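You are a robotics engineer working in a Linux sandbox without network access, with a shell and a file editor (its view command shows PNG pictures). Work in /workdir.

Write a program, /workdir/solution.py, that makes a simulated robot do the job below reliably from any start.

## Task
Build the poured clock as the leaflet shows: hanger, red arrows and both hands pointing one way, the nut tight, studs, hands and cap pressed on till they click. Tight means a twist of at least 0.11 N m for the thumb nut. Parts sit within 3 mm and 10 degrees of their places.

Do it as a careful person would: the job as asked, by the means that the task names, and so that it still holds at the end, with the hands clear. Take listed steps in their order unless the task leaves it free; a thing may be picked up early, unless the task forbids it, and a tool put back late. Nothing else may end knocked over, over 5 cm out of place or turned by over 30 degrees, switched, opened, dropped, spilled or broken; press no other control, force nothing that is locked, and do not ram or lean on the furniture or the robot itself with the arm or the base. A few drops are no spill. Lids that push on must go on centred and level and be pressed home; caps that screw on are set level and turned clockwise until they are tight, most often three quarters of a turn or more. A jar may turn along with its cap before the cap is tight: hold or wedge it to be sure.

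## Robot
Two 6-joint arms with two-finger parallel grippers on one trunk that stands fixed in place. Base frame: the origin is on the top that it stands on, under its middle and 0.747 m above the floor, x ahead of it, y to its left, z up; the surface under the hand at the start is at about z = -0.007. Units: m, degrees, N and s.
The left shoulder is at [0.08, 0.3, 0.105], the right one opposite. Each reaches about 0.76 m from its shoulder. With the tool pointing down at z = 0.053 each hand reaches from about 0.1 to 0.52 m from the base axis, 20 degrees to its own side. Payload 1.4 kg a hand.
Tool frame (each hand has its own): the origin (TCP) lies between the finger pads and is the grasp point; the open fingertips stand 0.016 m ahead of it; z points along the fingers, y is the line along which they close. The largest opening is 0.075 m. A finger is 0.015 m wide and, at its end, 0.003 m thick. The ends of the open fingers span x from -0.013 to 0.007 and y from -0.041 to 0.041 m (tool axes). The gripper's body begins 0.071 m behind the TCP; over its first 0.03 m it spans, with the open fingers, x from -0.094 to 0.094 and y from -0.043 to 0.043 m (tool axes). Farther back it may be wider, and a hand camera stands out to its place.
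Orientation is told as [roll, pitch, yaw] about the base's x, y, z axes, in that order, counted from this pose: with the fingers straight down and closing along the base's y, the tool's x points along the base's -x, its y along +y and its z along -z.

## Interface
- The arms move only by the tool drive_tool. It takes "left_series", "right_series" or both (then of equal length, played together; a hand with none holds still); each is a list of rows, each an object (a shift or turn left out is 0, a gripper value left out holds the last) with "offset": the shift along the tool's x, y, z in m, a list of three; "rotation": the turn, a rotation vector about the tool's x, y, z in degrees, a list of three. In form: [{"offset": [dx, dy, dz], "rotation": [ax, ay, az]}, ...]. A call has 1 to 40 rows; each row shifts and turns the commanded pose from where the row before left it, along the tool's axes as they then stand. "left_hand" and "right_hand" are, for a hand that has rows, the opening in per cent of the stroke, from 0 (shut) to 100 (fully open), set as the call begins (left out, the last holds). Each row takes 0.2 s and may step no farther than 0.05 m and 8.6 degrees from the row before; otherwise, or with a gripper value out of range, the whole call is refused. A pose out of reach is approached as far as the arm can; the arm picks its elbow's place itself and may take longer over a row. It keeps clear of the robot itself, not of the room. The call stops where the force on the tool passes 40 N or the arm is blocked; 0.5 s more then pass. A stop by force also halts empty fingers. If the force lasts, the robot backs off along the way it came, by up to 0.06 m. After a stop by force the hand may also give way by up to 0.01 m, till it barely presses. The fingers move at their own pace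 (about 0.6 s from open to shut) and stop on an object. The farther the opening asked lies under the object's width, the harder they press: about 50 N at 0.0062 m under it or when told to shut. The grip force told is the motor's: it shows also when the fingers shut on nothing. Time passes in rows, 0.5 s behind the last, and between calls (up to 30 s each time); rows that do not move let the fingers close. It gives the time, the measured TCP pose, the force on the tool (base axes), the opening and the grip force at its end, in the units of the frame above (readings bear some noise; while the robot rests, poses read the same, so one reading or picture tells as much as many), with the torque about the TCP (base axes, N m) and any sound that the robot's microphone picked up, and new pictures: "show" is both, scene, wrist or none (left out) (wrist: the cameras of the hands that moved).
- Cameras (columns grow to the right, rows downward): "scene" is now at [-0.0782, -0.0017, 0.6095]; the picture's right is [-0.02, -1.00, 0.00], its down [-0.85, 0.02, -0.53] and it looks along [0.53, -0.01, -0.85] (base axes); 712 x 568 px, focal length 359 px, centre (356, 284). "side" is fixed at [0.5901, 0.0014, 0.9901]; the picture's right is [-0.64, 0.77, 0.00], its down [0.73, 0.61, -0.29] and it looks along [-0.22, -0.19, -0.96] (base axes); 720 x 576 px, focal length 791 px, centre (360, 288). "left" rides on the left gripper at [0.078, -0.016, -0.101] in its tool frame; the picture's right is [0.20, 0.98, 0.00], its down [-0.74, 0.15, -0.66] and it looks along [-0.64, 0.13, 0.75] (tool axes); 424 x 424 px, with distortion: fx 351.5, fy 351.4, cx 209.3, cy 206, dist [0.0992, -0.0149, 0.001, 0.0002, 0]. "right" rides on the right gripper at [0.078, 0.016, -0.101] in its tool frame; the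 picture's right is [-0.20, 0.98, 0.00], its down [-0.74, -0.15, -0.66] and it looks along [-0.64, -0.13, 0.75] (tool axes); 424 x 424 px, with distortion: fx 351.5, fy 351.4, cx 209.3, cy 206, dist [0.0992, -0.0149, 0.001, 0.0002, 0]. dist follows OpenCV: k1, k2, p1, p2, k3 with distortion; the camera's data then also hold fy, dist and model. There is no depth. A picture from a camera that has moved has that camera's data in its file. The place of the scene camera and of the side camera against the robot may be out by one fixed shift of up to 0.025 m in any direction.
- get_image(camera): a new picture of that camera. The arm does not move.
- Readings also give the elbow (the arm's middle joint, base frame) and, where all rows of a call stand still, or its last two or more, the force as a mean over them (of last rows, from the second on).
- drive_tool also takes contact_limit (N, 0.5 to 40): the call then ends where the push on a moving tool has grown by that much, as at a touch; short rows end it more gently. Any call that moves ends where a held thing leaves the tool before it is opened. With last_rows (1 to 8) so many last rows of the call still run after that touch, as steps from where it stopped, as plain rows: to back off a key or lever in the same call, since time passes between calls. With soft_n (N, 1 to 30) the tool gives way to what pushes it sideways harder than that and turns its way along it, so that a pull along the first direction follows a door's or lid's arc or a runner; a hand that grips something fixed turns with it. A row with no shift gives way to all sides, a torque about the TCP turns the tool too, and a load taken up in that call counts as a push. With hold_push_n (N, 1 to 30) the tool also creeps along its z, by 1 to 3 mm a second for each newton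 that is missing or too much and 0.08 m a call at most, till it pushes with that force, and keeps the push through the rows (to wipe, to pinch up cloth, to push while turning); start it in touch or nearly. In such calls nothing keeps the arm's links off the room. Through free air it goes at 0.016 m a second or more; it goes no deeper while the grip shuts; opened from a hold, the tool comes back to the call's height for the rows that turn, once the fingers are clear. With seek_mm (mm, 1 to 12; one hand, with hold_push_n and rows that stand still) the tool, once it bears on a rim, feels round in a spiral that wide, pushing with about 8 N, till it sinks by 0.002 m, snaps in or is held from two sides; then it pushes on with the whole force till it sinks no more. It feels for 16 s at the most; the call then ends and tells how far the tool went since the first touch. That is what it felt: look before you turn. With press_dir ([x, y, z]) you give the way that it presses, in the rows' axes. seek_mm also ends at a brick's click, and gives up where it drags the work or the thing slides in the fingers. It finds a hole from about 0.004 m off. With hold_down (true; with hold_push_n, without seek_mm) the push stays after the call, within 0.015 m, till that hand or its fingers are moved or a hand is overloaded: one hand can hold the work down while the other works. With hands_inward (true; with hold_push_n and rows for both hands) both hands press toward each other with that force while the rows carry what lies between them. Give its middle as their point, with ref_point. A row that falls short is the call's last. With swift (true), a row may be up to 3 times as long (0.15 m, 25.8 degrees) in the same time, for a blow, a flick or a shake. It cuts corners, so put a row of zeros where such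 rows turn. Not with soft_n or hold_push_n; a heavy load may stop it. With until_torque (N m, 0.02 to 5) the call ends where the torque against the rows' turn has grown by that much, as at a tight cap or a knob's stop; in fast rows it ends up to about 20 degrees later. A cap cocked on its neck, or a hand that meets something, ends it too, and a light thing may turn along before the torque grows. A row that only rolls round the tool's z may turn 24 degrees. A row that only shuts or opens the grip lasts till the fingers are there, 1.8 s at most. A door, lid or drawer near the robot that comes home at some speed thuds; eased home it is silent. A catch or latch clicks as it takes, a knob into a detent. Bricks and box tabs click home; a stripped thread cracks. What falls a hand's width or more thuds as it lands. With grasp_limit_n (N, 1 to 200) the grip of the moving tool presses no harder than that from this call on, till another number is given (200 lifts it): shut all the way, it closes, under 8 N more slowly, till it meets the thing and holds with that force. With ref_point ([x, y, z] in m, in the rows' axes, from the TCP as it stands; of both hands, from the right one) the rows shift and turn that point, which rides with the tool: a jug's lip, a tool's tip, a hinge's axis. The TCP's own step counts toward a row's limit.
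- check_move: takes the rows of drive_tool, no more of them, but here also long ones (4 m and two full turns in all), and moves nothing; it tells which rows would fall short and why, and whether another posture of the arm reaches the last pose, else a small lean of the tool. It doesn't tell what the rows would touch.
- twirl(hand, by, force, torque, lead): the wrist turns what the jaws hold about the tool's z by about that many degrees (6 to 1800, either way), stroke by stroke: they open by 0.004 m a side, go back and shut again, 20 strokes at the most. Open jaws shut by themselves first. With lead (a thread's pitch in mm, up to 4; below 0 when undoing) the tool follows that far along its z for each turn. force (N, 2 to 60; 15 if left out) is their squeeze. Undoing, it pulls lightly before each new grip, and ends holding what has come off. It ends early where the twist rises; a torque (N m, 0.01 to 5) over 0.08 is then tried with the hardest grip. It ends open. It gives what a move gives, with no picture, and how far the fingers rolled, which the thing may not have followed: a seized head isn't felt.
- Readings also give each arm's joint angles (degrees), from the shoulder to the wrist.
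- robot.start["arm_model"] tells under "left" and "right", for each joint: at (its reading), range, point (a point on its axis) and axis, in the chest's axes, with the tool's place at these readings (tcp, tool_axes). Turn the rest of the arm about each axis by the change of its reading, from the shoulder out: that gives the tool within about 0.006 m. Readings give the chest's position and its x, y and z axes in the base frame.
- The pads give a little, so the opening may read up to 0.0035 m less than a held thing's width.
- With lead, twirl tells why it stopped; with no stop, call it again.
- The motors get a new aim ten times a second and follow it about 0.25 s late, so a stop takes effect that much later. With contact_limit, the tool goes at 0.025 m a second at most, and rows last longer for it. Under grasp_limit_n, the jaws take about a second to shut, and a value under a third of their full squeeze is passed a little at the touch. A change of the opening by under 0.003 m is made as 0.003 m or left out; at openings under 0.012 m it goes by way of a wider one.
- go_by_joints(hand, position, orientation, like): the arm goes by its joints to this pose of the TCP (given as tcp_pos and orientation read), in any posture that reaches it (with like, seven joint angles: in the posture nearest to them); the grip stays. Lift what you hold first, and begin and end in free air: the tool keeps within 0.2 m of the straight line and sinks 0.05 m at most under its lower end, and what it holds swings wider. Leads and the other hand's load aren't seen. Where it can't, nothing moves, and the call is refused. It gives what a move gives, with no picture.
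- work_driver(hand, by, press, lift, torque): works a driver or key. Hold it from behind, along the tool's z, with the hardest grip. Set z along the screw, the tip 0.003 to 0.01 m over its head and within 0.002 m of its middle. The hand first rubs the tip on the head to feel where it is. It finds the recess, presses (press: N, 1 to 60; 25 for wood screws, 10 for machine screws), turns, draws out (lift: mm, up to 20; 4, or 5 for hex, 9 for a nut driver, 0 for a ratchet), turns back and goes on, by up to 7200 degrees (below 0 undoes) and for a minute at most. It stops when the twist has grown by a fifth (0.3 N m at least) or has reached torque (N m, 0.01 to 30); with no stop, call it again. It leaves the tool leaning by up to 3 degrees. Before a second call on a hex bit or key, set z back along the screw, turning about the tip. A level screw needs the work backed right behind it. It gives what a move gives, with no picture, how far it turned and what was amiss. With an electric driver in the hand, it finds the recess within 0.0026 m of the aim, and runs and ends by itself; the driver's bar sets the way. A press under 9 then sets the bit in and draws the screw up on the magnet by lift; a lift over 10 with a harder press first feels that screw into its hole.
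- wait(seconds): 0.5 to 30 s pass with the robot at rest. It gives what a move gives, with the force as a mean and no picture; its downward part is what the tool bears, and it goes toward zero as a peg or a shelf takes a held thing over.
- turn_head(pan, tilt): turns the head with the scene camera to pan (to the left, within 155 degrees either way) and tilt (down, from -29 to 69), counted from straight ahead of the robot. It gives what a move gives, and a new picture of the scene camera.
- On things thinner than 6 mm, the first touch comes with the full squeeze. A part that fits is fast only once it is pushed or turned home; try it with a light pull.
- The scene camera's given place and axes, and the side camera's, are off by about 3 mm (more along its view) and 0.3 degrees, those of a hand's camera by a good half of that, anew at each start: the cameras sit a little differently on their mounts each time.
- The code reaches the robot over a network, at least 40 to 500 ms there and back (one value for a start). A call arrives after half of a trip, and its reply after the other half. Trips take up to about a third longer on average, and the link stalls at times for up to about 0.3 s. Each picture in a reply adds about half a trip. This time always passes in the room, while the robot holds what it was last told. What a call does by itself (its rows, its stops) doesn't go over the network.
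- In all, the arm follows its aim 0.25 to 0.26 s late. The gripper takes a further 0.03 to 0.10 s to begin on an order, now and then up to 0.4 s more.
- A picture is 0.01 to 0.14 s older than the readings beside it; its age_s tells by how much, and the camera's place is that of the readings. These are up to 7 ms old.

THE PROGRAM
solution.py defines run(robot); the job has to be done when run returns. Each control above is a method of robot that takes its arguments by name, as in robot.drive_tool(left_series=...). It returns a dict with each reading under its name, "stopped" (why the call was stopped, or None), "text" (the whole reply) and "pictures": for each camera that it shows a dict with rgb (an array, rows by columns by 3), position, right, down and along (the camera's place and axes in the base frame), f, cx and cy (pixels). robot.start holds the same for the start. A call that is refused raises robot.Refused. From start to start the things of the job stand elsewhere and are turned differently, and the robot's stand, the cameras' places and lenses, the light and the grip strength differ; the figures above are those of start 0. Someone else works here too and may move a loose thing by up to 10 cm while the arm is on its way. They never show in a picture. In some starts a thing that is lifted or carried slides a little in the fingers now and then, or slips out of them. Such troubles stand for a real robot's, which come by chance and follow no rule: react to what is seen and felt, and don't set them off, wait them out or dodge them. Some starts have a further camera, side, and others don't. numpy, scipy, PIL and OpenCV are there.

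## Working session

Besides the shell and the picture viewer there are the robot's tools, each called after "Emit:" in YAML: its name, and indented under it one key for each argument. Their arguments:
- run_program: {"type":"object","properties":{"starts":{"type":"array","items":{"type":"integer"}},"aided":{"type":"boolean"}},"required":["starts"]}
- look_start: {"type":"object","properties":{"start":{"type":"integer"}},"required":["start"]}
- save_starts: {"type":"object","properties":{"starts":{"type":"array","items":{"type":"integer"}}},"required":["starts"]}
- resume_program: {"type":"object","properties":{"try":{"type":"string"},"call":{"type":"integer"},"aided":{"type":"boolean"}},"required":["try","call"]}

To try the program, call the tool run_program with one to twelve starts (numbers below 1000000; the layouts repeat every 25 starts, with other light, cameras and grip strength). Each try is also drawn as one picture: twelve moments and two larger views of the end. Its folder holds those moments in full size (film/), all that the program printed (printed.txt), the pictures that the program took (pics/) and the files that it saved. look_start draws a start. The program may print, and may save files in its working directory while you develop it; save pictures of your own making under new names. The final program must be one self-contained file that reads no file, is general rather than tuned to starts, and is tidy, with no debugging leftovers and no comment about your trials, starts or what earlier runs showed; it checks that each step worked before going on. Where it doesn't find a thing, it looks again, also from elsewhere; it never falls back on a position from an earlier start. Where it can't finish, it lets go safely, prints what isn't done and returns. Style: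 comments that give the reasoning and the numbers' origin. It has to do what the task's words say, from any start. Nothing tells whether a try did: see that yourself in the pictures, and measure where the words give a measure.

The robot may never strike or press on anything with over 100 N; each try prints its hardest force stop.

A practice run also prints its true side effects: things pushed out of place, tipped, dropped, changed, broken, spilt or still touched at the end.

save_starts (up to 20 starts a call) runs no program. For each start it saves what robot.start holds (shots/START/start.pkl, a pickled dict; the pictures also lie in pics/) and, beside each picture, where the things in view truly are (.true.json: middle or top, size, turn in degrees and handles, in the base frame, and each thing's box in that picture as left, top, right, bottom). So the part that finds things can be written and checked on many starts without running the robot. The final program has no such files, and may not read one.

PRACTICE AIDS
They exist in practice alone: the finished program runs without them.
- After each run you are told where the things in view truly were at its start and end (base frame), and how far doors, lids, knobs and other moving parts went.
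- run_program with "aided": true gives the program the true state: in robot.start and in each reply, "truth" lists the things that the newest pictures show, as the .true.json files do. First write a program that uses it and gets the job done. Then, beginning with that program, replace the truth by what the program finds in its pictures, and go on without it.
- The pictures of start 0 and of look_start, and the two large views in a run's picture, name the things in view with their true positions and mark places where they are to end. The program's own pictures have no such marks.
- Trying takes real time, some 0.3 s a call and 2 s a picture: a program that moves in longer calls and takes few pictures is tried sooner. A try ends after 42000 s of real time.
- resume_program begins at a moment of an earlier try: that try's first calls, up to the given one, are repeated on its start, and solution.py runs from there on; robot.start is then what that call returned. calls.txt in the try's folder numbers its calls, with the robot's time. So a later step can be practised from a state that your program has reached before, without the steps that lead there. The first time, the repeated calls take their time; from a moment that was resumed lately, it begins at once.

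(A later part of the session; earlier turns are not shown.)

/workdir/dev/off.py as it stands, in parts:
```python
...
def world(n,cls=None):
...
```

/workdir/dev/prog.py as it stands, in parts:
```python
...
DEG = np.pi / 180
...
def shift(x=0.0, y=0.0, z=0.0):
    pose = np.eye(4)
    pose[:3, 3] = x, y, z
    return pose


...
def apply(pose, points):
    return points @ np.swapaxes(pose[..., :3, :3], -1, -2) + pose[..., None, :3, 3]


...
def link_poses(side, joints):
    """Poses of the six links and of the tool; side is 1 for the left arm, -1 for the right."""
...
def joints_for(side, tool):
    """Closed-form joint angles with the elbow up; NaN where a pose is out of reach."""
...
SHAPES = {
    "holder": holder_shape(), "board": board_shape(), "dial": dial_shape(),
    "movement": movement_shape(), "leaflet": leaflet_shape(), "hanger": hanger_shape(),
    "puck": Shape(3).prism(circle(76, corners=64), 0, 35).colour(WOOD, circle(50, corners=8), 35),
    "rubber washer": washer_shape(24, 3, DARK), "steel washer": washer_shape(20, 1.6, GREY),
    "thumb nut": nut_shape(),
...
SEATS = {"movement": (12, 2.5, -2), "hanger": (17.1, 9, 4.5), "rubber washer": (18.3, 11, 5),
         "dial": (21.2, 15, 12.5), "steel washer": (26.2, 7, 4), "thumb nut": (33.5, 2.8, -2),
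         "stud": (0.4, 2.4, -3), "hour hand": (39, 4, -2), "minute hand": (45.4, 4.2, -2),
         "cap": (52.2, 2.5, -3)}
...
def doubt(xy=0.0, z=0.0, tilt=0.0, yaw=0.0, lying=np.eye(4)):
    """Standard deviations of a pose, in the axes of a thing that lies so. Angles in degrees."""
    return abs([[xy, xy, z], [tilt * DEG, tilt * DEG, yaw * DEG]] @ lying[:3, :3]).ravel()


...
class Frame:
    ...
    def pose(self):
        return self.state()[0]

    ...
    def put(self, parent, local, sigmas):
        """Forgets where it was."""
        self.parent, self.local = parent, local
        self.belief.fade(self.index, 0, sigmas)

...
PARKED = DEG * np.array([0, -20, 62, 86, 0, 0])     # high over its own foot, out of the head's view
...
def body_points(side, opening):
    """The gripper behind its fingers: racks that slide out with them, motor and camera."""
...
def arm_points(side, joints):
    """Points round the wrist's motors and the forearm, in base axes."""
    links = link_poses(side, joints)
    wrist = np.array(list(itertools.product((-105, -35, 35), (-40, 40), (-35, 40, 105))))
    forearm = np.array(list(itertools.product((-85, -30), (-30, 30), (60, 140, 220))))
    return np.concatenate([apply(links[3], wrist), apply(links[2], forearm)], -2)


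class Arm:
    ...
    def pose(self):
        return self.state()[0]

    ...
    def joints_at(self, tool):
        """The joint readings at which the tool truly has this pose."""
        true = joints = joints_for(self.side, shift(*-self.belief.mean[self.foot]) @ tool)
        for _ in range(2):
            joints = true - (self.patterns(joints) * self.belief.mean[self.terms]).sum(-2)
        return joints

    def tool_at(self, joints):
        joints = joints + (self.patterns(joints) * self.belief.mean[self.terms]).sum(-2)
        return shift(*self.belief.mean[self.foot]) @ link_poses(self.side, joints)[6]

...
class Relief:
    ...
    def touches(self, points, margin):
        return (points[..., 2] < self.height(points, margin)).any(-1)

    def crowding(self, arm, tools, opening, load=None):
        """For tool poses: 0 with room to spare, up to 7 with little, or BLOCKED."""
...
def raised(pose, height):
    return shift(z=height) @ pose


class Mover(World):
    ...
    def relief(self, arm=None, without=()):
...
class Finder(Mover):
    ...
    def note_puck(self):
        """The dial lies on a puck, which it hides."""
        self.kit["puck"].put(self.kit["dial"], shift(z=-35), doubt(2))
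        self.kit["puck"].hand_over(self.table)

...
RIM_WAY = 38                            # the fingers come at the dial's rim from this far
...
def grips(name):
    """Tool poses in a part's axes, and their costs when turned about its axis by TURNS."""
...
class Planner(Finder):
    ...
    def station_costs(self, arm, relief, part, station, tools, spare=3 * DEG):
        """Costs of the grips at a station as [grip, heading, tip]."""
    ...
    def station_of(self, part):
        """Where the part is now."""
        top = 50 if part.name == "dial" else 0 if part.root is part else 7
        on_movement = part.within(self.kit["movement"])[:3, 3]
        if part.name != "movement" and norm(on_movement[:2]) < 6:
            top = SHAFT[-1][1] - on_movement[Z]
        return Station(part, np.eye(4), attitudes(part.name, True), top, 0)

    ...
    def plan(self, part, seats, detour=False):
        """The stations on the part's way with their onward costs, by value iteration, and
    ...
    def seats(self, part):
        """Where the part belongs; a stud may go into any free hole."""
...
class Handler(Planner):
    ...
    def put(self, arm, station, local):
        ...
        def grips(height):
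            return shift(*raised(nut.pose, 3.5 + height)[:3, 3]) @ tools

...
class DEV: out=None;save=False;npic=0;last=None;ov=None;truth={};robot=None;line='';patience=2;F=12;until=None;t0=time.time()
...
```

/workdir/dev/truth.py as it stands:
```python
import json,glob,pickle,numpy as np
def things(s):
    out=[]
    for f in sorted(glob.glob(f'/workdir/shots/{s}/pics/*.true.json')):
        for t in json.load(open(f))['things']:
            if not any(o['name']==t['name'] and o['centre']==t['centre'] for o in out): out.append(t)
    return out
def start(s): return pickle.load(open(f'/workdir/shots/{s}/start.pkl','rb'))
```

Emit:
run_program:
  starts: [6,1,12,22]
  aided: true

```text
start 6: the program ran to its end; ended at 898 s after 578 calls; force stops 0; side effects: none; picture: runs/040_start6/film.png
truly, at the start (base frame, m): clock holder middle [0.374, -0.222, 0.007], turned -104.0 degrees; clock movement middle [0.147, -0.108, 0.019], turned -165.0 degrees; steel hanger middle [0.361, -0.406, 0.009], turned -86.0 degrees; rubber washer middle [0.222, -0.416, 0.01], turned -176.0 degrees; poured dial middle [0.411, 0.094, 0.028], turned -151.0 degrees; steel washer middle [0.226, -0.465, 0.009], turned -176.0 degrees; thumb nut middle [0.229, -0.515, 0.013], turned -176.0 degrees; hour stud middle [0.476, -0.092, -0.003], turned 31.0 degrees; hour stud middle [0.501, -0.398, -0.003], turned -65.0 degrees; hour stud middle [0.153, -0.184, -0.003], turned 38.0 degrees; hour stud middle [0.262, -0.468, 0.005], turned 173.0 degrees; hour hand middle [0.383, -0.469, 0.012], turned 94.0 degrees; minute hand middle [0.373, -0.52, 0.012], turned 94.0 degrees; red cap middle [0.415, -0.076, -0.003], turned -137.0 degrees; parts board middle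 [0.311, -0.469, 0.003], turned -86.0 degrees
truly, at the end (base frame, m): clock holder middle [0.374, -0.222, 0.007], turned -104.0 degrees; clock movement middle [0.362, -0.219, 0.031], turned -104.0 degrees; steel hanger middle [0.385, -0.226, 0.02], turned -106.0 degrees; rubber washer middle [0.361, -0.219, 0.022], turned -126.0 degrees; poured dial middle [0.361, -0.218, 0.026], turned -106.0 degrees; thumb nut middle [0.362, -0.219, 0.034], turned -123.0 degrees; hour stud middle [0.303, -0.202, 0.031], turned 26.0 degrees; hour stud middle [0.419, -0.235, 0.031], turned -45.0 degrees; hour stud middle [0.345, -0.276, 0.031], turned 23.0 degrees; hour stud middle [0.377, -0.161, 0.031], turned -163.0 degrees; hour hand middle [0.377, -0.223, 0.045], turned -103.0 degrees; minute hand middle [0.391, -0.226, 0.051], turned -103.0 degrees; red cap middle [0.362, -0.219, 0.061], turned -151.0 degrees; parts board middle [0.311, -0.469, 0.003], turned -86.0 degrees
The clock is built.

start 1: the program ran to its end; ended at 418 s after 366 calls; force stops 0; side effects: none; picture: runs/040_start1/film.png
truly, at the start (base frame, m): clock holder middle [0.33, 0.126, 0.01], turned -28.0 degrees; clock movement middle [0.136, 0.09, 0.022], turned 42.0 degrees; steel hanger middle [0.27, -0.088, 0.013], turned -80.0 degrees; rubber washer middle [0.133, -0.111, 0.013], turned -170.0 degrees; poured dial middle [0.252, 0.389, 0.031], turned -116.0 degrees; steel washer middle [0.142, -0.161, 0.013], turned -170.0 degrees; thumb nut middle [0.15, -0.21, 0.016], turned -170.0 degrees; hour stud middle [0.448, -0.043, 0.001], turned 27.0 degrees; hour stud middle [0.345, -0.11, 0.0], turned -81.0 degrees; hour stud middle [0.153, 0.012, 0.001],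 turned -6.0 degrees; hour stud middle [0.233, -0.287, 0.001], turned -136.0 degrees; hour hand middle [0.299, -0.149, 0.015], turned 100.0 degrees; minute hand middle [0.293, -0.201, 0.015], turned 100.0 degrees; red cap middle [0.135, 0.195, 0.0], turned 170.0 degrees; leaflet middle [0.568, 0.141, 0.127], turned -84.0 degrees; parts board middle [0.227, -0.156, 0.006], turned -80.0 degrees
truly, at the end (base frame, m): clock holder middle [0.33, 0.125, 0.01], turned -28.0 degrees; clock movement middle [0.325, 0.113, 0.034], turned -28.0 degrees; steel hanger middle [0.337, 0.135, 0.024], turned -28.0 degrees; rubber washer middle [0.325, 0.113, 0.026], turned -158.0 degrees; poured dial middle [0.276, 0.444, 0.024], turned -44.0 degrees; steel washer middle [0.142, -0.161, 0.013], turned -170.0 degrees; thumb nut middle [0.15, -0.21, 0.016], turned -170.0 degrees; hour stud middle [0.448, -0.043, 0.001], turned 27.0 degrees; hour stud middle [0.345, -0.11, 0.0], turned -81.0 degrees; hour stud middle [0.153, 0.012, 0.001], turned -6.0 degrees; hour stud middle [0.233, -0.287, 0.001], turned -136.0 degrees; hour hand middle [0.299, -0.149, 0.015], turned 100.0 degrees; minute hand middle [0.293, -0.201, 0.015], turned 100.0 degrees; red cap middle [0.135, 0.195, 0.0], turned 170.0 degrees; wooden puck middle [0.258, 0.392, 0.011], turned -143.0 degrees; parts board middle [0.227, -0.156, 0.006], turned -80.0 degrees
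the fingers did not close on the dial
the dial has left the fingers
the right arm stopped: stopped in row 33 (right hand): the arm was blocked; the commanded pose is now the measured one
the right arm stopped: stopped in row 33 (right hand): the arm was blocked (forearm on something outside); the commanded pose is now the measured one
Stopping: the dial could not be put in its place.
Not done: dial, steel washer, thumb nut, stud, stud, stud, stud, hour hand, minute hand, cap

start 12: the program ran to its end; ended at 1098 s after 781 calls; force stops 0; side effects: none; picture: runs/040_start12/film.png
truly, at the start (base frame, m): clock holder middle [0.392, 0.01, 0.01], turned 80.0 degrees; clock movement middle [0.306, 0.207, 0.022], turned 134.0 degrees; steel hanger middle [0.38, -0.167, 0.012], turned -87.0 degrees; rubber washer middle [0.241, -0.173, 0.013], turned -177.0 degrees; poured dial middle [0.478, 0.298, 0.031], turned -124.0 degrees; steel washer middle [0.244, -0.223, 0.013], turned -177.0 degrees; thumb nut middle [0.246, -0.273, 0.016], turned -177.0 degrees; hour stud middle [0.351, -0.196, 0.008], turned -175.0 degrees; hour stud middle [0.243, -0.317, 0.009], turned 98.0 degrees; hour stud middle [0.49, -0.165, 0.001], turned -145.0 degrees; hour stud middle [0.159, -0.157, 0.001], turned 54.0 degrees; hour hand middle [0.401, -0.231, 0.015], turned 93.0 degrees; minute hand middle [0.389, -0.281, 0.015], turned 93.0 degrees; red cap middle [0.179, 0.087, 0.0], turned 135.0 degrees; wooden puck middle [0.478, 0.298, 0.011], turned -164.0 degrees; parts board middle [0.329, -0.229, 0.006], turned -87.0 degrees
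truly, at the end (base frame, m): clock holder middle [0.392, 0.01, 0.01], turned 80.0 degrees; clock movement middle [0.403, 0.008, 0.034], turned 80.0 degrees; steel hanger middle [0.38, 0.012, 0.023], turned 79.0 degrees; rubber washer middle [0.404, 0.007, 0.025], turned -165.0 degrees; poured dial middle [0.403, 0.008, 0.029], turned 78.0 degrees; steel washer middle [0.403, 0.008, 0.033], turned -143.0 degrees; thumb nut middle [0.403, 0.008, 0.037], turned -116.0 degrees; hour stud middle [0.344, 0.021, 0.034], turned 79.0 degrees; hour stud middle [0.461, -0.004, 0.034], turned 167.0 degrees; hour stud middle [0.39, -0.05, 0.034], turned -105.0 degrees; hour stud middle [0.416, 0.067, 0.034], turned 94.0 degrees; hour hand middle [0.387, 0.01, 0.048], turned 80.0 degrees; minute hand middle [0.373, 0.013, 0.054], turned 80.0 degrees; red cap middle [0.403, 0.008, 0.064], turned 165.0 degrees; parts board middle [0.329, -0.228, 0.006], turned -87.0 degrees; wooden puck middle [0.477, 0.298, 0.011], turned -166.0 degrees
the dial does not follow the fingers
The clock is built.

start 22: the program ran to its end; ended at 326 s after 226 calls; force stops 0; side effects: none; picture: runs/040_start22/film.png
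truly, at the start (base frame, m): clock holder middle [0.422, -0.221, 0.011], turned -53.0 degrees; clock movement middle [0.252, -0.262, 0.023], turned 32.0 degrees; steel hanger middle [0.454, -0.423, 0.014], turned -28.0 degrees; rubber washer middle [0.389, -0.546, 0.014], turned -118.0 degrees; poured dial middle [0.209, -0.079, 0.032], turned -71.0 degrees; steel washer middle [0.434, -0.57, 0.014], turned -118.0 degrees; thumb nut middle [0.478, -0.593, 0.017], turned -118.0 degrees; hour stud middle [0.322, -0.347, 0.002], turned 0.0 degrees; hour stud middle [0.571, -0.541, 0.002], turned 49.0 degrees; hour stud middle [0.638, -0.579, 0.002], turned 174.0 degrees; hour stud middle [0.36, -0.484, 0.002], turned -15.0 degrees; hour hand middle [0.52, -0.438, 0.016], turned 152.0 degrees; minute hand middle [0.558, -0.474, 0.016], turned 152.0 degrees; red cap middle [0.249, -0.145, 0.001], turned -142.0 degrees; parts board middle [0.482, -0.499, 0.007], turned -28.0 degrees
truly, at the end (base frame, m): clock holder middle [0.422, -0.221, 0.011], turned -53.0 degrees; clock movement middle [0.412, -0.228, 0.035], turned -53.0 degrees; steel hanger middle [0.431, -0.214, 0.025], turned -53.0 degrees; rubber washer middle [0.412, -0.228, 0.027], turned -71.0 degrees; poured dial middle [0.209, -0.079, 0.032], turned -71.0 degrees; steel washer middle [0.434, -0.57, 0.014], turned -118.0 degrees; thumb nut middle [0.478, -0.593, 0.017], turned -118.0 degrees; hour stud middle [0.322, -0.347, 0.002], turned 0.0 degrees; hour stud middle [0.571, -0.541, 0.002], turned 49.0 degrees; hour stud middle [0.638, -0.579, 0.002], turned 174.0 degrees; hour stud middle [0.36, -0.484, 0.002], turned -15.0 degrees; hour hand middle [0.52, -0.438, 0.016], turned 152.0 degrees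; minute hand middle [0.558, -0.474, 0.016], turned 152.0 degrees; red cap middle [0.249, -0.145, 0.001], turned -142.0 degrees
there is no clear way for the left arm
there is no clear way for the left arm
there is no clear way for the left arm
Stopping: the dial could not be put in its place.
Not done: dial, steel washer, thumb nut, stud, stud, stud, stud, hour hand, minute hand, cap
```

```bash
cd /workdir; dev/G 040_start1 "put rubber" "" cpmt "dia puc" | cut -c1-260 | head -120
```

```text
== put rubber washer call 252 real 274s
spin 80
dial [252 389 31] yaw -116 tilt 0 | est [251.4 386.2 36.4] yaw -115.8 tilt 0.2
puck [252 389 11] yaw -156 tilt 0 | est [250.6 387 16.4] yaw -115.8 tilt 0.2
c254 r 16r at [262.2 -306.6 385.5] lag [-1.5 -0.9 -0.8] F [-1 0 -3] op 37.1
c256 l 11r at [252.3 384.5 98.7] lag [0.6 2.4 -2.4] F [0 -0 1] op 72 
p77:dial(252 .94 m3.3)
c258 l 5r at [252.6 385.6 58.4] lag [0.1 1.1 -2.2] F [-0 -0 0] op 72
p78:dial(263 .85 m1.5) miss [1.0 0 -0.6]
c260 l 4r at [253.5 385.3 54.1] lag [-0.4 0.5 -6.5] F [0 -0 4] op 71.8
c261 l 3r at [255 385.7 52.8] lag [10 -3 -18.1] F [1 -0 13] op 71.8
c262 l 19r at [257.3 394.9 59] lag [-4.5 -4.8 -4] F [0 1 1] op 72
c265 l 10r at [255.8 394.6 113.8] lag [0.5 1.9 2.8] F [0 0 -0] op 72
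c267 l 9r at [200.6 359.1 170.2] lag [-1.3 -0.7 -0.2] F [2 1 2] op 75 
p79:dial!(334 .29 m4.8) dial(336 .83 m4.7)*
spin 3
dial [269 409 31] yaw -38 tilt 0 | est [265.6 404.5 36.3] yaw -38.9 tilt 0.2
puck [258 392 11] yaw -143 tilt 0 | est [250.6 387 16.3] yaw -115.9 tilt 0.2
plan dial right lean 90 way 14 tip 2 cost 4.5 pick 1.9 1 stations
c270 l 8r at [267.8 293.2 397.8] lag [-2 -1.5 -0] F [-0 -0 -0] op 75
c271 r 25r at [270.8 308.3 58.8] lag [-2.1 -0.7 -6.2] F [1 1 1] op 31 
p80:dial(203 .93 m2.7) puck!(21 .57 m1.8)
c273 r 2r at [272 317.5 50.6] lag [-0.1 1.4 -0.3] F [-1 -2 0] op 31
p81:dial(199 .93 m1.1) puck!(21 .62 m2.6) miss [1.7 1.1 2.1]
c275 r 2r at [273.5 318.6 52.1] lag [-0.1 0.6 -1.3] F [-1 -2 0] op 31
p82:dial(201 .94 m0.7) puck!(21 .71 m1.7) miss [1.1 -0.2 0.4]
c277 r 4r at [279.2 343.9 42.1] lag [-0.4 0.8 -2.5] F [-2 -3 0] op 31
p83:dial(201 .92 m1) puck(21 .81 m1.9) miss [-0.4 -0 -0.0]
c279 r 5r at [276.8 349.6 76] lag [-0.5 1.7 8.6] F [-2 -5 -1] op 16.2 
c280 r 3r at [277.8 350.5 78.8] lag [0 -0.3 1.1] F [1 2 0] op 0 {'grasp_limit_n': 200, 'right_hand': 0}
TROUBLE the fingers did not close on the dial
== trouble call 280 real 304s
c281 r 3r at [277.8 350.5 78.8] lag [0 -0.3 1.1] F [0 -1 1] op 12 
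c282 r 8r at [273.5 315.9 90.4] lag [0.8 -1.4 4.8] F [2 2 -0] op 12
c283 r 11r at [276.4 314.3 149.1] lag [1 0.7 6.9] F [0 -1 -1] op 12
c284 r 14r at [283.5 60.2 140.5] lag [1.8 -1.3 2.4] F [2 3 1] op 75 
p84:
c286 r 14r at [264.2 -306.3 387.8] lag [-3.5 -1.7 -3.1] F [0 1 -3] op 75
c288 l 11r at [236 373.1 96.1] lag [-2.8 1.9 -1.9] F [-2 -0 0] op 75 
p85:dial!(301 .16 m2.6) dial!(288 .18 m3.5)
c291 l 5r at [227.3 352.9 88.4] lag [-1.6 0.1 -1.6] F [0 1 1] op 75 
p86:dial!(322 .15 m4.3) dial!(309 .18 m3.2) puck!(29 .45 m1.3)
c294 l 6r at [235.2 373.1 120] lag [0.9 0.2 1.1] F [-1 -1 -1] op 75 
p87:
c297 l 4r at [234.5 362.5 72.3] lag [0 -0.2 -1.3] F [0 0 0] op 75 
p88:puck!(22 .23 m0.7) puck!(24 .58 m1.3) puck!(22 .05 m1.4)
c300 l 10r at [267.2 296 398.6] lag [-0.9 -3.7 -0.6] F [-0 -0 2] op 75
c302 r 18r at [193.4 177.4 187.4] lag [-0.9 3.6 -1.4] F [-1 -3 -1] op 75 
p89:
c305 r 17r at [262 -305.6 382.5] lag [-1.3 -2.4 1.8] F [1 1 1] op 75
c307 l 12r at [240.8 382.8 72.6] lag [-0.9 0.1 -3.4] F [1 0 1] op 75 
p90:
c310 l 11r at [267.8 294.1 396.2] lag [-4.3 -1.8 3.7] F [1 -2 1] op 75
c314 l 11r at [239.1 363.4 73.5] lag [-1.6 1.3 -2.5] F [1 -0 1] op 75 
p91:puck!(20 .05 m0) puck!(23 .30 m1.1) puck!(23 .30 m1.3)
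c318 l 10r at [266.8 294 396.2] lag [-0.5 -1.7 1.9] F [-0 0 -4] op 75
route arch 1 crowding 216.1 rows 39.1
route arch 1 crowding 216.1 rows 39.1
c326 r 35r at [-111.2 -187 171.4] lag [23.3 -46 -92.9] F [0 -1 -2] op 75  stopped in row 33 (right hand): the arm was blocked; the commanded pose is now the measured one {'the right forearm 
TROUBLE the right arm stopped: stopped in row 33 (right hand): the arm was blocked; the commanded pose is now the measured one
== trouble call 326 real 347s
c327 r 3r at [-111.2 -187 171.4] lag [0 0 0] F [-0 -1 -0] op 75  {'stops so far': 1}
c330 r 11r at [-111.7 -186 232.9] lag [0.1 -0.9 -0.4] F [1 -1 -2] op 75 {'stops so far': 1}
route arch 1 crowding 234.1 rows 33.8
c339 r 30r at [263.3 -307.2 383.6] lag [-0.3 -0.7 1.6] F [-0 1 -4] op 75 {'the right forearm leant on something, up to 23 N': '', 'stops so far': 1}
c340 r 15r at [285 60.6 142.9] lag [-1.8 1.8 -3.9] F [-1 -2 -1] op 75  {'stops so far': 1}
p92:
c342 r 14r at [263.9 -307.1 382.3] lag [-3.3 -0.8 2.1] F [0 -0 1] op 75 {'stops so far': 1}
route arch 1 crowding 216.2 rows 39.1
route arch 1 crowding 216.2 rows 39.1
c353 r 35r at [-110.2 -184 173.4] lag [23 -48.6 -94.9] F [0 -0 -1] op 75  stopped in row 33 (right hand): the arm was blocked (forearm on something outside); the commanded pose is now the me
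TROUBLE the right arm stopped: stopped in row 33 (right hand): the arm was blocked (forearm on something outside); the commanded pose is now the measured one
== trouble call 353 real 369s
c354 r 3r at [-110.2 -184 173.4] lag [0 0 0] F [0 -0 -1] op 75  {'stops so far': 2}
c357 r 11r at [-111.1 -184.1 236.1] lag [0.4 0.3 -1.5] F [0 -0 -1] op 75 {'stops so far': 2}
c366 r 30r at [263.6 -305.6 384] lag [-0.6 -2.5 1.3] F [0 0 2] op 75 {'the right forearm leant on something, up to 18 N': '', 'stops so far': 2}
end 366 calls 92 pictures real 377s
```

```bash
cd /workdir; dev/G 040_start22 "put rubber" "" ct | cut -c1-220 | head -50; cat src/e_arm.py
```

```text
== put rubber washer call 208 real 264s
plan dial left lean 90 way 35 tip 2 cost 4.1 pick 1.8 1 stations
c210 r 10r at [273.8 -303 402.9] lag [-3.2 -1.8 1] F [0 -1 -1] op 36.7
route arch 1 crowding 133.7 rows 16.5
route arch 1 crowding 133.7 rows 16.5
TROUBLE there is no clear way for the left arm
== trouble call 210 real 267s
c211 r 10r at [370.5 -223.7 144.7] lag [-0.1 1.2 -2.6] F [-1 -1 -1] op 74.7 
c214 r 8r at [171.9 -118.6 166.5] lag [-1.5 -1.8 -0.1] F [0 -1 -1] op 74.7 
plan dial left lean 90 way 35 tip 2 cost 4.1 pick 1.8 1 stations
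c218 r 11r at [273 -303.9 402.4] lag [-2.3 -1 1.6] F [-0 1 1] op 74.7
route arch 1 crowding 133.6 rows 16.5
route arch 1 crowding 133.6 rows 16.5
TROUBLE there is no clear way for the left arm
== trouble call 218 real 276s
c219 r 10r at [371.7 -225.9 145.3] lag [-1.5 3.2 -3.2] F [-0 -1 0] op 74.7 
c222 r 8r at [173.1 -118.8 166.4] lag [-2.6 -1.5 0] F [2 1 -0] op 74.7 
plan dial left lean 90 way 35 tip 2 cost 4.1 pick 1.8 1 stations
c226 r 11r at [273.7 -302.3 404.5] lag [-3 -2.6 -0.3] F [0 -0 -2] op 74.7
route arch 1 crowding 133.6 rows 16.5
route arch 1 crowding 133.6 rows 16.5
TROUBLE there is no clear way for the left arm
== trouble call 226 real 284s
end 226 calls 78 pictures real 284s
# ------------------------------------------------------------------ one arm

# Rough mass (kg) and centre of links 2 to 6; they only give the pattern of the joints' sag.
MASSES = [(1.4, (0, 0, 132)), (1.0, (-30, 0, 122)), (0.45, (-40, 0, 37)), (0.4, (0, 0, 0)),
          (0.7, (5, 0, 75))]
# How far a joint may be from its reading: a fixed offset, sag per N m, two terms that vary
# with its angle, and play, which is new after each move.
JOINT_DOUBT = DEG * np.array([[2.5] * 6, [0, 0.15, 0.5, 0.7, 0.7, 0.7], [0.6] * 6, [0.6] * 6])
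PLAY = DEG * np.array([0.18, 0.12, 0.15, 0.18, 0.15, 0.15])
# Friction leaves each joint this far short of its command, so commands lead by as much. The
# lead builds up over the joint's first travel. Both were measured with small steps.
FRICTION = DEG * np.array([0.18, 0.28, 0.27, 0.20, 0.15, 0.20])
FRICTION_TRAVEL = DEG * np.array([0.17, 0.05, 0.05, 0.07, 0.05, 0.07])
STIFFNESS = 1000 * np.array([80, 80, 80, 10, 10, 10])   # N mm a radian, from pressing on a top
ROW_GRAIN = doubt(0.1, 0.1, 0.01, 0.01)     # finer parts of a row get lost on the way
MOST_TRIM = doubt(7, 7, 2, 2)           # more than friction explains; it would press with 4 N
PARKED = DEG * np.array([0, -20, 62, 86, 0, 0])     # high over its own foot, out of the head's view
# Sections of a finger: z, far x, inner and outer y from its pad. The near x is always 7.
FINGER = np.array([[14.5, -4, 0, 3], [-13, -28, 0.8, 7.5], [-45, -58, 3, 21], [-72, -84, 8, 27]])


def finger_hulls(opening, margin=0):
    return np.array([[(x, side * (opening / 2 + y), z) for z, far, inner, outer in FINGER
                      for x in (far - margin, 7 + margin) for y in (inner - margin, outer + margin)]
                     for side in (-1, 1)])


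def finger_points(opening):
    points = []
    for z in (14.5, 10, 5, -1, -8, -16, -25, -35, -45):
        far, inner, outer = (np.interp(-z, -FINGER[:, 0], FINGER[:, k]) for k in (1, 2, 3))
        ys = np.outer([-1, 1], opening / 2 + np.array([inner, outer])).ravel()
        points.append(at_height(grid(np.linspace(far, 7, 3 if z > 0 else 5), ys), z))
    return np.concatenate(points)


def body_points(side, opening):
    """The gripper behind its fingers: racks that slide out with them, motor and camera."""
    half = max(43, opening / 2 + 28)
    return np.r_[at_height(grid(np.linspace(-72, 7, 5), (-opening / 2 - 25, opening / 2 + 25)), -60),
                 at_height(grid(np.linspace(-93, 6, 6), np.linspace(-half, half, 5)), -71),
                 at_height(grid((-93, -44, 6), (-half, half)), -88),
                 np.concatenate([at_height(circle(62, -44, 0, 8), z) for z in (-115, -150, -195)]),
                 np.concatenate([at_height(circle(width, 80, -16 * side, 10), z)
                                 for width, z in ((28, -88), (38, -100), (34, -122))]),
                 at_height(grid((10, 30, 50), (-10, 10)), -95)]


def arm_points(side, joints):
    """Points round the wrist's motors and the forearm, in base axes."""
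    links = link_poses(side, joints)
    wrist = np.array(list(itertools.product((-105, -35, 35), (-40, 40), (-35, 40, 105))))
    forearm = np.array(list(itertools.product((-85, -30), (-30, 30), (60, 140, 220))))
    return np.concatenate([apply(links[3], wrist), apply(links[2], forearm)], -2)


class Arm:
    """Drives one arm by true poses, and is the frame of its tool."""

    def __init__(self, robot, belief, name):
        self.robot, self.belief, self.name = robot, belief, name
        self.side = side = 1 if name == "left" else -1
        self.axis = np.array([LINKS[0][0][X], side * ARM_Y])
        self.terms = belief.add(JOINT_DOUBT.ravel()).reshape(JOINT_DOUBT.shape)
        self.play = belief.add(PLAY)
        self.foot = belief.add([3, 3, 2])
        mount = shift(78, -16 * side, -101)
        mount[:3, :3] = Rotation.from_matrix(np.transpose([
            [0.203 * side, 0.979, 0], [-0.739, 0.153 * side, -0.656],
            [-0.6426, 0.133 * side, 0.7545]])).as_matrix()
        self.camera = Frame(belief, self, mount @ shift(z=-1.1), doubt(1, 2.1, 0.16, 0.16))
        self.held, self.clicked = None, False
        self.joints = np.zeros(6)
        self.read(robot.start)
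        self.restart()

    def restart(self):
        """After a stop, or a call that steers itself, the robot's command is where the arm is."""
        self.command, self.aim = self.reading, self.joints
        self.slack = self.trim = np.zeros(6)

    def read(self, reply):
        self.reading = shift(*np.multiply(reply[self.name + "_tcp_pos"], 1000))
        self.reading[:3, :3] = Rotation.from_euler(
            "xyz", reply[self.name + "_orientation"], degrees=True).as_matrix() @ DOWN[:3, :3]
        self.opening = 1000 * reply[self.name + "_opening"]
        self.clicked |= any(word in str(reply.get("heard")) for word in ("snap", "click"))
        joints = joints_for(self.side, self.reading)
        kept = np.exp(-abs(joints - self.joints) / (0.6 * DEG) - 0.05)
        self.belief.fade(self.play, kept, PLAY * np.sqrt(1 - kept ** 2))
        self.joints, self.pattern, self.known = joints, self.patterns(joints), {}

    def patterns(self, joints):
        """What the terms of JOINT_DOUBT are multiplied by in a posture."""
        links = link_poses(self.side, joints)
        torque, mass, moment = np.zeros(joints.shape), 0, 0
        for k in range(5, 0, -1):
            mass += MASSES[k - 1][0]
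            moment = moment + MASSES[k - 1][0] * (links[k] @ [*MASSES[k - 1][1], 1])[..., :3]
            lever = (moment - mass * links[k][..., :3, 3]) / 1000
            torque[..., k] = (np.cross(lever, [0, 0, -9.81]) * links[k][..., :3, LINKS[k][1]]).sum(-1)
        swing = joints - DEG * np.array([0, 20, 90, 60, 0, 0])      # from a usual posture
        return np.stack([np.ones(joints.shape), torque, np.sin(swing), 1 - np.cos(swing)], -2)

    def state(self):
        mean = self.belief.mean
        joints = self.joints + (self.pattern * mean[self.terms]).sum(0) + mean[self.play]
        key = len(mean), *joints, *mean[self.foot]
            links = shift(*mean[self.foot]) @ link_poses(self.side, joints)
            axes = np.array([link[:3, axis] for link, (_, axis) in zip(links, LINKS)])
            screws = np.c_[np.cross(links[:6, :3, 3], axes), axes].T
            slopes = np.zeros((6, len(mean)))
            slopes[:, self.terms] = screws[:, None] * self.pattern
            slopes[:, self.play] = screws
            slopes[:3, self.foot] = np.eye(3)
            self.known = {key: (links[6], slopes)}
        return tuple(part.copy() for part in self.known[key])

    @property
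    def pose(self):
        return self.state()[0]

    @property
    def shape(self):
        left, right = finger_hulls(self.opening, 0.4)
        return Shape(99).solid(left).solid(right)

    @property
    def load(self):
        """The corners of the held part in tool axes."""
        return apply(self.held.within(self), self.held.shape.corners) if self.held else None

    def joints_at(self, tool):
        """The joint readings at which the tool truly has this pose."""
        true = joints = joints_for(self.side, shift(*-self.belief.mean[self.foot]) @ tool)
        for _ in range(2):
            joints = true - (self.patterns(joints) * self.belief.mean[self.terms]).sum(-2)
        return joints

    def tool_at(self, joints):
        joints = joints + (self.patterns(joints) * self.belief.mean[self.terms]).sum(-2)
        return shift(*self.belief.mean[self.foot]) @ link_poses(self.side, joints)[6]

    @staticmethod
    def row(step):
        return {"offset": (step[:3] / 1000).tolist(), "rotation": (step[3:] / DEG).tolist()}

    def allows(self, postures):
        """Whether the robot, which keeps clear of itself, lets the arm take these postures."""
        postures = postures[np.isfinite(postures).all(1)]
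        tools = link_poses(self.side, postures)[6]
        if (tools[:, X, 3] > 260).all():
            return True
        lead = np.linspace([self.aim, PARKED], [PARKED, postures[0]], 3, False, axis=1)
        tools = [self.command, *link_poses(self.side, lead.reshape(6, 6))[6], *tools]
        rows = [self.row(untwist(inv(a) @ b)) for a, b in zip(tools, tools[1:])]
        try:
            text = self.robot.check_move(**{self.name + "_series": rows})["text"]
        except self.robot.Refused:
            return False
        short = re.search(r"short: rows? [\d, to]*?(\d+) \(", text)
        log("   check", text[:90]) if "every" not in text else 0  #dev
        return not short or int(short[1]) <= 6

    def drive(self, postures, opening=None, **options):
        """Moves through the joint readings, one to a row. The robot's command carries over
        from call to call, so it is kept here too."""
        if not np.isfinite(postures).all():
            raise Trouble(f"a pose is out of the {self.name} arm's reach")
        if opening is not None:
            options[self.name + "_hand"] = float(np.clip(100 * opening / STROKE, 0, 100))
        tools = link_poses(self.side, np.array([self.aim, *postures]))[6]
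        postures = np.concatenate([
            np.linspace(start, end, 1 + len(between(*ends, 42, 7.8 * DEG)))[1:]
            for start, end, *ends in zip([self.aim, *postures], postures, tools, tools[1:])])
        for first in range(0, len(postures), 40):
            rows, before = [], (self.aim, self.command)
            for aim in np.clip(postures[first:first + 40], *RANGES):
                self.slack = np.clip(self.slack + (aim - self.aim) / FRICTION_TRAVEL, -1, 1)
                command = link_poses(self.side, np.clip(aim + FRICTION * self.slack, *RANGES))[6]
                step = ROW_GRAIN * np.round(untwist(inv(self.command) @ command) / ROW_GRAIN)
                self.aim, self.command = aim, self.command @ twist(step)
                rows.append(self.row(step))
            try:
                reply = self.robot.drive_tool(**{self.name + "_series": rows}, **options)
            except self.robot.Refused as refusal:
                self.aim, self.command = before
                raise Trouble(f"the robot refused a move: {refusal}") from refusal
            self.read(reply)
            log_move(self, len(rows), options, reply)  #dev
            if why := reply["stopped"] or ", ".join(key for key in reply if "out of reach" in key):
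                self.restart()
                raise Stopped(f"the {self.name} arm stopped: {why}")

    def follow(self, poses, free=True, **options):
        """Moves through true poses. If the tool is free, what it is off its aim is partly sag
        and partly chance, and most of it is trimmed away; else it is a push, and is not."""
        if free:
            error = untwist(inv(self.pose) @ self.tool_at(self.aim))
            self.trim = np.clip(0.7 * self.trim + 0.3 * error, -MOST_TRIM, MOST_TRIM)
        self.drive(self.joints_at(np.array([*poses, poses[-1]]) @ twist(self.trim)), **options)

    def push(self, point, forces, turns=(0, 0, 0), start=None):
        """Pushes with these forces, one to a row, at a point that touches something, while the
        tool turns about it by these rotation vectors (all in base axes). The joints are springs,
        so each one's aim leads by its share of the torque."""
        turns = twist(np.pad(np.broadcast_to(turns, np.shape(forces)), [(0, 0), (3, 0)]))
        tools = shift(*point) @ turns @ shift(*-point) @ self.tool_at(self.joints if start is None else start)
        links = link_poses(self.side, joints_for(self.side, tools))
        torques = [(np.cross(point - link[:, :3, 3], forces) * link[:, :3, axis]).sum(1)
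                   for link, (_, axis) in zip(links, LINKS)]
        self.drive(self.joints_at(tools) + np.transpose(torques) / STIFFNESS)

    def move(self, goal, step=12.0, **options):
        self.follow(between(self.pose, goal, step), **options)

    def set_opening(self, opening, **options):
        self.slack = np.zeros(6)        # else the hand would creep on meanwhile
        self.drive([self.aim] * 3, opening, **options)


def between(start, end, step=20.0, turn_step=7 * DEG):
    """Poses along the straight way from one pose to another, without the first."""
    way = end[:3, 3] - start[:3, 3]
    swing = untwist(inv(start) @ end) * [0, 0, 0, 1, 1, 1]
    count = int(np.ceil(max(norm(way) / step, norm(swing) / turn_step, 1e-9)))
    return np.array([shift(*way * k / count) @ start @ twist(swing * k / count)
                     for k in range(1, count + 1)])
```

View /workdir/runs/040_start1/film.png

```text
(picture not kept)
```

```bash
cd /workdir; for r in runs/0[23][0-9]_* runs/040_*; do [ -f $r/log.txt ] && grep -q "plan dial" $r/log.txt && { echo "== $r"; awk '/put rubber/,/held dial/' $r/log.txt | grep -E "spin [-0-9]|TRUE (dial|puck)|plan dial" | sed -E 's/ +/ /g; s/z \[[^]]*\]//; s/\| est.*//' | tr '\n' ';' | cut -c1-620; echo; }; done
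```

```text
== runs/031_start21
 spin -60.0; TRUE dial [361. 333. 36.]  yaw -172.0 tilt 0 ; TRUE puck [361. 333. 16.]  yaw 148.0 tilt 0 ; spin -32.3; TRUE dial [363. 333. 36.]  yaw 160.0 tilt 0 ; TRUE puck [361. 333. 16.]  yaw 148.0 tilt 0 ; spin -27.2; TRUE dial [362. 333. 36.]  yaw 155.0 tilt 0 ; TRUE puck [361. 333. 16.]  yaw 148.0 tilt 0 ; spin -21.8; TRUE dial [362. 332. 36.]  yaw 150.0 tilt 0 ; TRUE puck [361. 333. 16.]  yaw 148.0 tilt 0 ;plan dial right lean 90 way 31 tip 2 cost 5.5 pick 1.8 1 stations; TRUE dial [357. 338. 58.]  yaw 151.0 tilt 26 ;

== runs/033_start8
plan dial right lean 90 way 19 tip 2 cost 4.2 pick 1.8 1 stations; TRUE dial [443. 366. 52.]  yaw -114.0 tilt 26 ;

== runs/036_start16
plan dial right lean 90 way 21 tip 2 cost 5.4 pick 1.8 1 stations; TRUE dial [344. 354. 52.]  yaw -141.0 tilt 26 ;

== runs/036_start2
plan dial right lean 90 way 19 tip 2 cost 4.0 pick 1.8 1 stations; TRUE dial [374. 365. 56.]  yaw -128.0 tilt 27 ;

== runs/036_start8
plan dial right lean 90 way 19 tip 2 cost 4.2 pick 1.8 1 stations; TRUE dial [445. 367. 53.]  yaw -115.0 tilt 27 ;

== runs/040_start1
 spin 80.0; TRUE dial [252. 389. 31.]  yaw -116.0 tilt 0 ; TRUE puck [252. 389. 11.]  yaw -156.0 tilt 0 ; spin 3.0; TRUE dial [269. 409. 31.]  yaw -38.0 tilt 0 ; TRUE puck [258. 392. 11.]  yaw -143.0 tilt 0 ;plan dial right lean 90 way 14 tip 2 cost 4.5 pick 1.9 1 stations;

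== runs/040_start12
 spin -90.0; TRUE dial [478. 298. 31.]  yaw -124.0 tilt 0 ; TRUE puck [478. 298. 11.]  yaw -164.0 tilt 0 ; spin -25.3; TRUE dial [476. 295. 31.]  yaw 171.0 tilt 0 ; TRUE puck [478. 298. 11.]  yaw -165.0 tilt 0 ; spin -11.7; TRUE dial [477. 293. 31.]  yaw 157.0 tilt 0 ; TRUE puck [478. 298. 11.]  yaw -165.0 tilt 0 ; spin -6.0; TRUE dial [477. 294. 31.]  yaw 152.0 tilt 0 ; TRUE puck [478. 298. 11.]  yaw -165.0 tilt 0 ;plan dial left lean 90 way 26 tip 1 cost 3.9 pick 1.7 1 stations; TRUE dial [479. 297. 66.]  yaw 150.0 tilt 18 ;

== runs/040_start22
plan dial left lean 90 way 35 tip 2 cost 4.1 pick 1.8 1 stations;plan dial left lean 90 way 35 tip 2 cost 4.1 pick 1.8 1 stations;plan dial left lean 90 way 35 tip 2 cost 4.1 pick 1.8 1 stations;

== runs/040_start6
plan dial left lean 90 way 6 tip 1 cost 3.9 pick 1.7 1 stations; TRUE dial [411. 90. 61.]  yaw -153.0 tilt 19 ;
```

```bash
cd /workdir; cat dev/off.py dev/t_plan.py; grep -h "spin costs" runs/040_*/log.txt runs/031_*/log.txt | sed -E 's/\. +/ /g; s/inf/-/g; s/ +/ /g' | uniq
```

```text
"""offline world from the true places"""
from prog import *
from truth import things,start
class Fake:
    def __init__(s,n): s.start=start(n);s.Refused=Exception
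    def check_move(s,**k): return {"text":"every"}
def world(n,cls=None):
    j=(cls or globals().get('Job',Planner))(Fake(n));T=things(n);z=[t for t in T if 'holder' in t['name']][0]['foot_top_z'][0]*1e3
    j.table.local=shift(z=z);studs=list(j.studs)
    for t in T:
        for k,th in list(j.kit.items())+[('stud',None)]:
            if t['name'].endswith(k) and k not in ON_BOARD and k!='puck':
                th=th or studs.pop(0);yaw=t['yaw']*DEG;c=(th.shape.corners.min(0)+th.shape.corners.max(0))/2
                if k=='board':
                    h=[u for u in T if 'hanger' in u['name']]
                    if h: yaw=h[0]['yaw']*DEG
                th.put(j.table,shift(t['centre'][0]*1e3,t['centre'][1]*1e3,(t['foot_top_z'][0]*1e3-z if k not in KNOBS else 7.6*(t['foot_top_z'][0]*1e3-z>3)))@turn(Z,yaw)@shift(-c[0],-c[1])@resting_poses(th)[round(t.get('tilt',0)/90) if k in KNOBS else 0],doubt())
    B=j.kit['board']
    for t in T:
        for k in ON_BOARD:
            if t['name'].endswith(k) and not B.parent:
                th=j.kit[k];c=(th.shape.corners.min(0)+th.shape.corners.max(0))/2;yaw=t['yaw']*DEG+(np.pi/2 if k in ROUND else 0)
                B.put(j.table,shift(t['centre'][0]*1e3,t['centre'][1]*1e3,18)@turn(Z,yaw)@shift(-c[0],-c[1])@inv(th.local),doubt())
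    return j
from off import *
import sys
def sim(n,j=None):
    j=j or world(n);out='';t0=time.time()
    if j.kit['dial'].parent: j.note_puck()
    for name in SEATS:
        for p in (sorted(j.studs,key=lambda s:-tilt_of(s.pose)) if name=='stud' else [j.kit[name]]):
            seats=j.seats(p);txt=''
            if p.rests_on(j.table):
              if name=='dial': an=j.best_spin(seats[0]);p.hand_over(p.parent,turn(Z,an));out+=f'{an/DEG:4.0f}:'
              for hop in range(5):
                st,c,a,g=j.plan(p,seats)
                if not np.isfinite(c): txt+=f"X{min(norm(p.pose[:2,3]-[60,y]) for y in(300,-300))/10:.0f}";break
                if hop==0: txt+=f'{c:.0f}'
                T=p.pose@g;tools,_=grips(name);cand=(TURNS[:,None]@tools).reshape(-1,4,4)
                tips=j.station_of(p).tips;cand2=(TURNS[:,None,None]@tips@tools[:,None]).reshape(len(cand),-1,4,4);g0=cand[abs(cand2-g).sum((2,3)).min(1).argmin()]
                p.put(a,inv(g0),doubt());a.held=p;s,L=j.choose_place(a,st);a.held=None
                if s is None: txt+='?';break
                txt+=a.name[0]
                if s.is_seat: seats=[s];break
                p.put(s.parent,s.local@turn(Z,yaw_of(L)) if name=='dial' else L,doubt())
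            else: txt='-'
            p.put(seats[0].parent,seats[0].local@shift(z=-5.9*(name=='thumb nut')),doubt());j.done.append(p);out+=f'{txt:7s}'
    print(f'{n:4d}',out,f'{time.time()-t0:.0f}s',flush=True)
if __name__=='__main__':
    for n in eval(sys.argv[1]): sim(n)
spin costs [ 7 - - - - - - - - - - - - - - - - - - - - - - 5 5 4 4 4 4 4 4 4 4 4 5 5.]
spin costs [ 4 4 4 4 4 4 4 4 4 4 4 4 4 4 4 4 5 5 8 - - - - - - - - - - - 6 4 4 4 4 4.]
spin costs [- - - 5 4 4 4 4 4 4 4 4 4 4 4 4 4 4 4 4 4 4 4 4 4 5 6 - - - - - - - - -]
spin costs [- - - - - - - - - 6 5 5 4 4 4 4 4 4 4 5 6 6 6 6 5 5 5 5 6 7 - - - - - -]
spin costs [ 4 6 - - - - - - - - - - - - 6 5 4 4 4 4 4 4 4 4 4 4 4 4 4 4 4 4 4 4 4 4.]
spin costs [- - 7 7 6 5 5 5 4 4 4 4 4 4 5 6 5 7 - - - - - - - - - - - - - - - - - -]
spin costs [- - - - - - 7 7 6 5 5 5 4 4 5 4 4 5 5 6 5 7 - - - - - - - - - - - - - -]
```

```bash
cd /workdir/dev; cat > ck.py <<'E'
import sys,pickle,glob
sys.path.insert(0,'/workdir/dev')
from prog import *
import prog
class NoRobot:
    Refused=KeyError
    def check_move(s,**a): return {'text':'every'}
DEV.robot=NoRobot();DEV.out=sys.stdout
def rundir(g): return sorted(glob.glob('/workdir/runs/'+g))[-1]
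def load(g,n):
    job=pickle.load(open(f'{rundir(g)}/ck/{n}.pkl','rb'))[0]
    for t in job.things: t.shape=SHAPES[t.name]
    return job
def moves(g):
    out=[];f=open(rundir(g)+'/moves.pkl','rb')
    while True:
        try: out.append(pickle.load(f))
        except EOFError: return {m['n']:m for m in out}
E
cat > t1.py <<'E'
from ck import *
m=moves('040_start1');job=load('040_start1',326)
for n in (260,261,262,326): print(n,m[n]['q']/DEG,(m[n]['cmd']-m[n]['q'])/DEG,m[n]['T'])
L=link_poses(-1,m[326]['q']);print('elbow',L[2][:3,3],'wrist',L[3][:3,3])
for x in (-200,-100,0,100,200,300):
    i=int((x+350)/2);ys=np.flatnonzero(~job.beyond_walls[i])*2-950;print(x,ys.min(),ys.max())
job=load('040_start22',210);d=job.kit['dial']
st,c,arm,grip=job.plan(d,job.seats(d))
tool=d.pose@grip@shift(z=-RIM_WAY);goal=arm.joints_at(tool);print(tool[:3,3],goal/DEG)
rel=job.relief(arm)
print(rel.crowding(arm,np.array([raised(tool,h) for h in range(0,100,10)]),32),rel.crowding(arm,np.array([raised(tool,h) for h in range(0,100,10)]),75),arm.opening)
E
OMP_NUM_THREADS=1 python t1.py
```

```text
260 [ 15.19   6.82 117.29  65.95  -6.29  26.45] [-0.09  1.08  0.62 -1.07 -0.38 -0.19] [0.04, -0.05, 0.0]
261 [ 15.37   6.88 117.38  65.36  -6.07  25.98] [-0.12  1.85  1.56 -4.92  1.84  0.32] [0.29, -0.12, -0.02]
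262 [ 35.41   3.28 119.29  64.04   3.43 -33.44] [-0.16  0.51  0.92  0.21  0.24 -0.12] [0.02, 0.04, -0.03]
326 [142.73 -30.37 118.48  64.14 -19.67 -52.14] [-0.64 -6.14 22.78 -8.89 -8.56 -0.81] [0.0, 0.01, -0.01]
elbow [ 150.29 -368.71  332.78] wrist [ -43.   -221.62  400.81]
-200 -428 770
-100 -418 782
0 -406 794
100 -396 806
200 -386 818
300 -374 828
plan dial left lean 90 way 35 tip 2 cost 4.1 pick 1.8 1 stations
[198.3   15.83  53.84] [-39.77  -7.89 164.66 -36.88  36.52 -71.77]
[0 0 0 0 0 0 0 0 0 0] [0 0 0 0 0 0 0 0 0 0] 75.0
```

```bash
cd /workdir/dev; cat ed.py; cat > t1.py <<'E'
from ck import *
job=load('040_start22',210);d=job.kit['dial']
st,c,arm,grip=job.plan(d,job.seats(d))
tool=d.pose@grip@shift(z=-RIM_WAY);goal=arm.joints_at(tool);rel=job.relief(arm)
for q in np.linspace(PARKED,goal,16)[6:]:
    T=arm.tool_at(q[None]);b=apply(T,body_points(1,75))[0];a=arm_points(1,joints_for(1,T))[0]
    print(T[0,:3,3].round(),rel.crowding(arm,T,75),[p.round() for p in np.r_[b,a] if rel.touches(p[None],1)][:2])
E
OMP_NUM_THREADS=1 python t1.py
cat > t_spin.py <<'E'
from off import *
for n in range(25):
    j=world(n)
    if not j.kit['dial'].parent: print(n,'-');continue
    j.note_puck()
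    for name in list(SEATS)[:3]:
        p=j.kit[name];s=j.seats(p)[0];p.put(s.parent,s.local,doubt())
    dial=j.kit['dial'];seat=j.seats(dial)[0];tools,own=grips('dial')
    first,last=(np.array([j.station_costs(a,j.relief(a,[dial]),dial,st,tools).min(-1) for a in j.arms]) for st in (j.station_of(dial),seat))
    c=[(np.roll(first,-k,-1)+last+own).min() for k in range(-18,18)]
    s=''.join('.' if v>99 else '0123456789abcdefghijklmnopqrstuvwxyz'[min(35,int(v))] for v in c);print(f'{n:2d}',s[:18],s[18],s[19:])
E
OMP_NUM_THREADS=1 python t_spin.py
```

```text
import re
def sub(f,*pairs):
    f='/workdir/src/'+f if '/' not in f else f;s=open(f).read()
    for a,b in zip(pairs[::2],pairs[1::2]):
        assert s.count(a)==1,(f,a,s.count(a));s=s.replace(a,b)
    open(f,'w').write(s)
def redef(f,name,new):
    """replace a def (with its body) by new text"""
    f='/workdir/src/'+f if '/' not in f else f;L=open(f).read().split('\n');I=[i for i,l in enumerate(L) if re.match(r' *(def|class) '+name+r'\b',l)];assert len(I)==1,(name,I)
    i=I[0];d=len(L[i])-len(L[i].lstrip());j=i+1
    while j<len(L) and (not L[j].strip() or len(L[j])-len(L[j].lstrip())>d): j+=1
    while new and not L[j-1].strip(): j-=1
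    open(f,'w').write('\n'.join(L[:i]+(new.strip('\n').split('\n') if new else [])+L[j:]))
plan dial left lean 90 way 35 tip 2 cost 4.1 pick 1.8 1 stations
[394. 141. 264.] [0] []
[393. 114. 236.] [0] []
[386.  88. 209.] [0] []
[373.  65. 181.] [0] []
[354.  45. 155.] [0] []
[330.  30. 130.] [0] []
[302.  19. 107.] [0] []
[270.  13.  86.] [0] []
[235.  12.  68.] [0] []
[198.  16.  54.] [0] []
 0 ............9.6444 5 6655544333445....
 1 6................. . ....5443344444444
 2 .....5444433333333 3 444556...........
 3 ..............5554 4 43334565aaac.....
 4 .44333333344433333 3 43334457.........
 5 444444443334444456 . ...............54
 6 45............6443 3 33333333333333333
 7 ..........64444445 4 3345445556.......
 8 ..5444444444333333 4 45555............
 9 .......64433333333 3 334578...........
10 .54443444433333333 4 444558...........
11 3455689........... . ......44443333333
12 444333333334444455 8 ..........5444444
13 555544444445554467 . ..............545
14 55444456655....... . ...........655545
15 .54433334444443333 4 4555667..........
16 ................54 4 444444333344457..
17 86566.765654433333 3 333333446........
18 3333333444458..... . ......54443333333
19 4444444444446..... . ............54444
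20 6.............5443 3 34444333334444445
21 ..7665444333344444 . .................
22 .......75443333333 3 33344544456......
23 5544443333336..... . ................5
24 ...............554 4 4444444455555....
```

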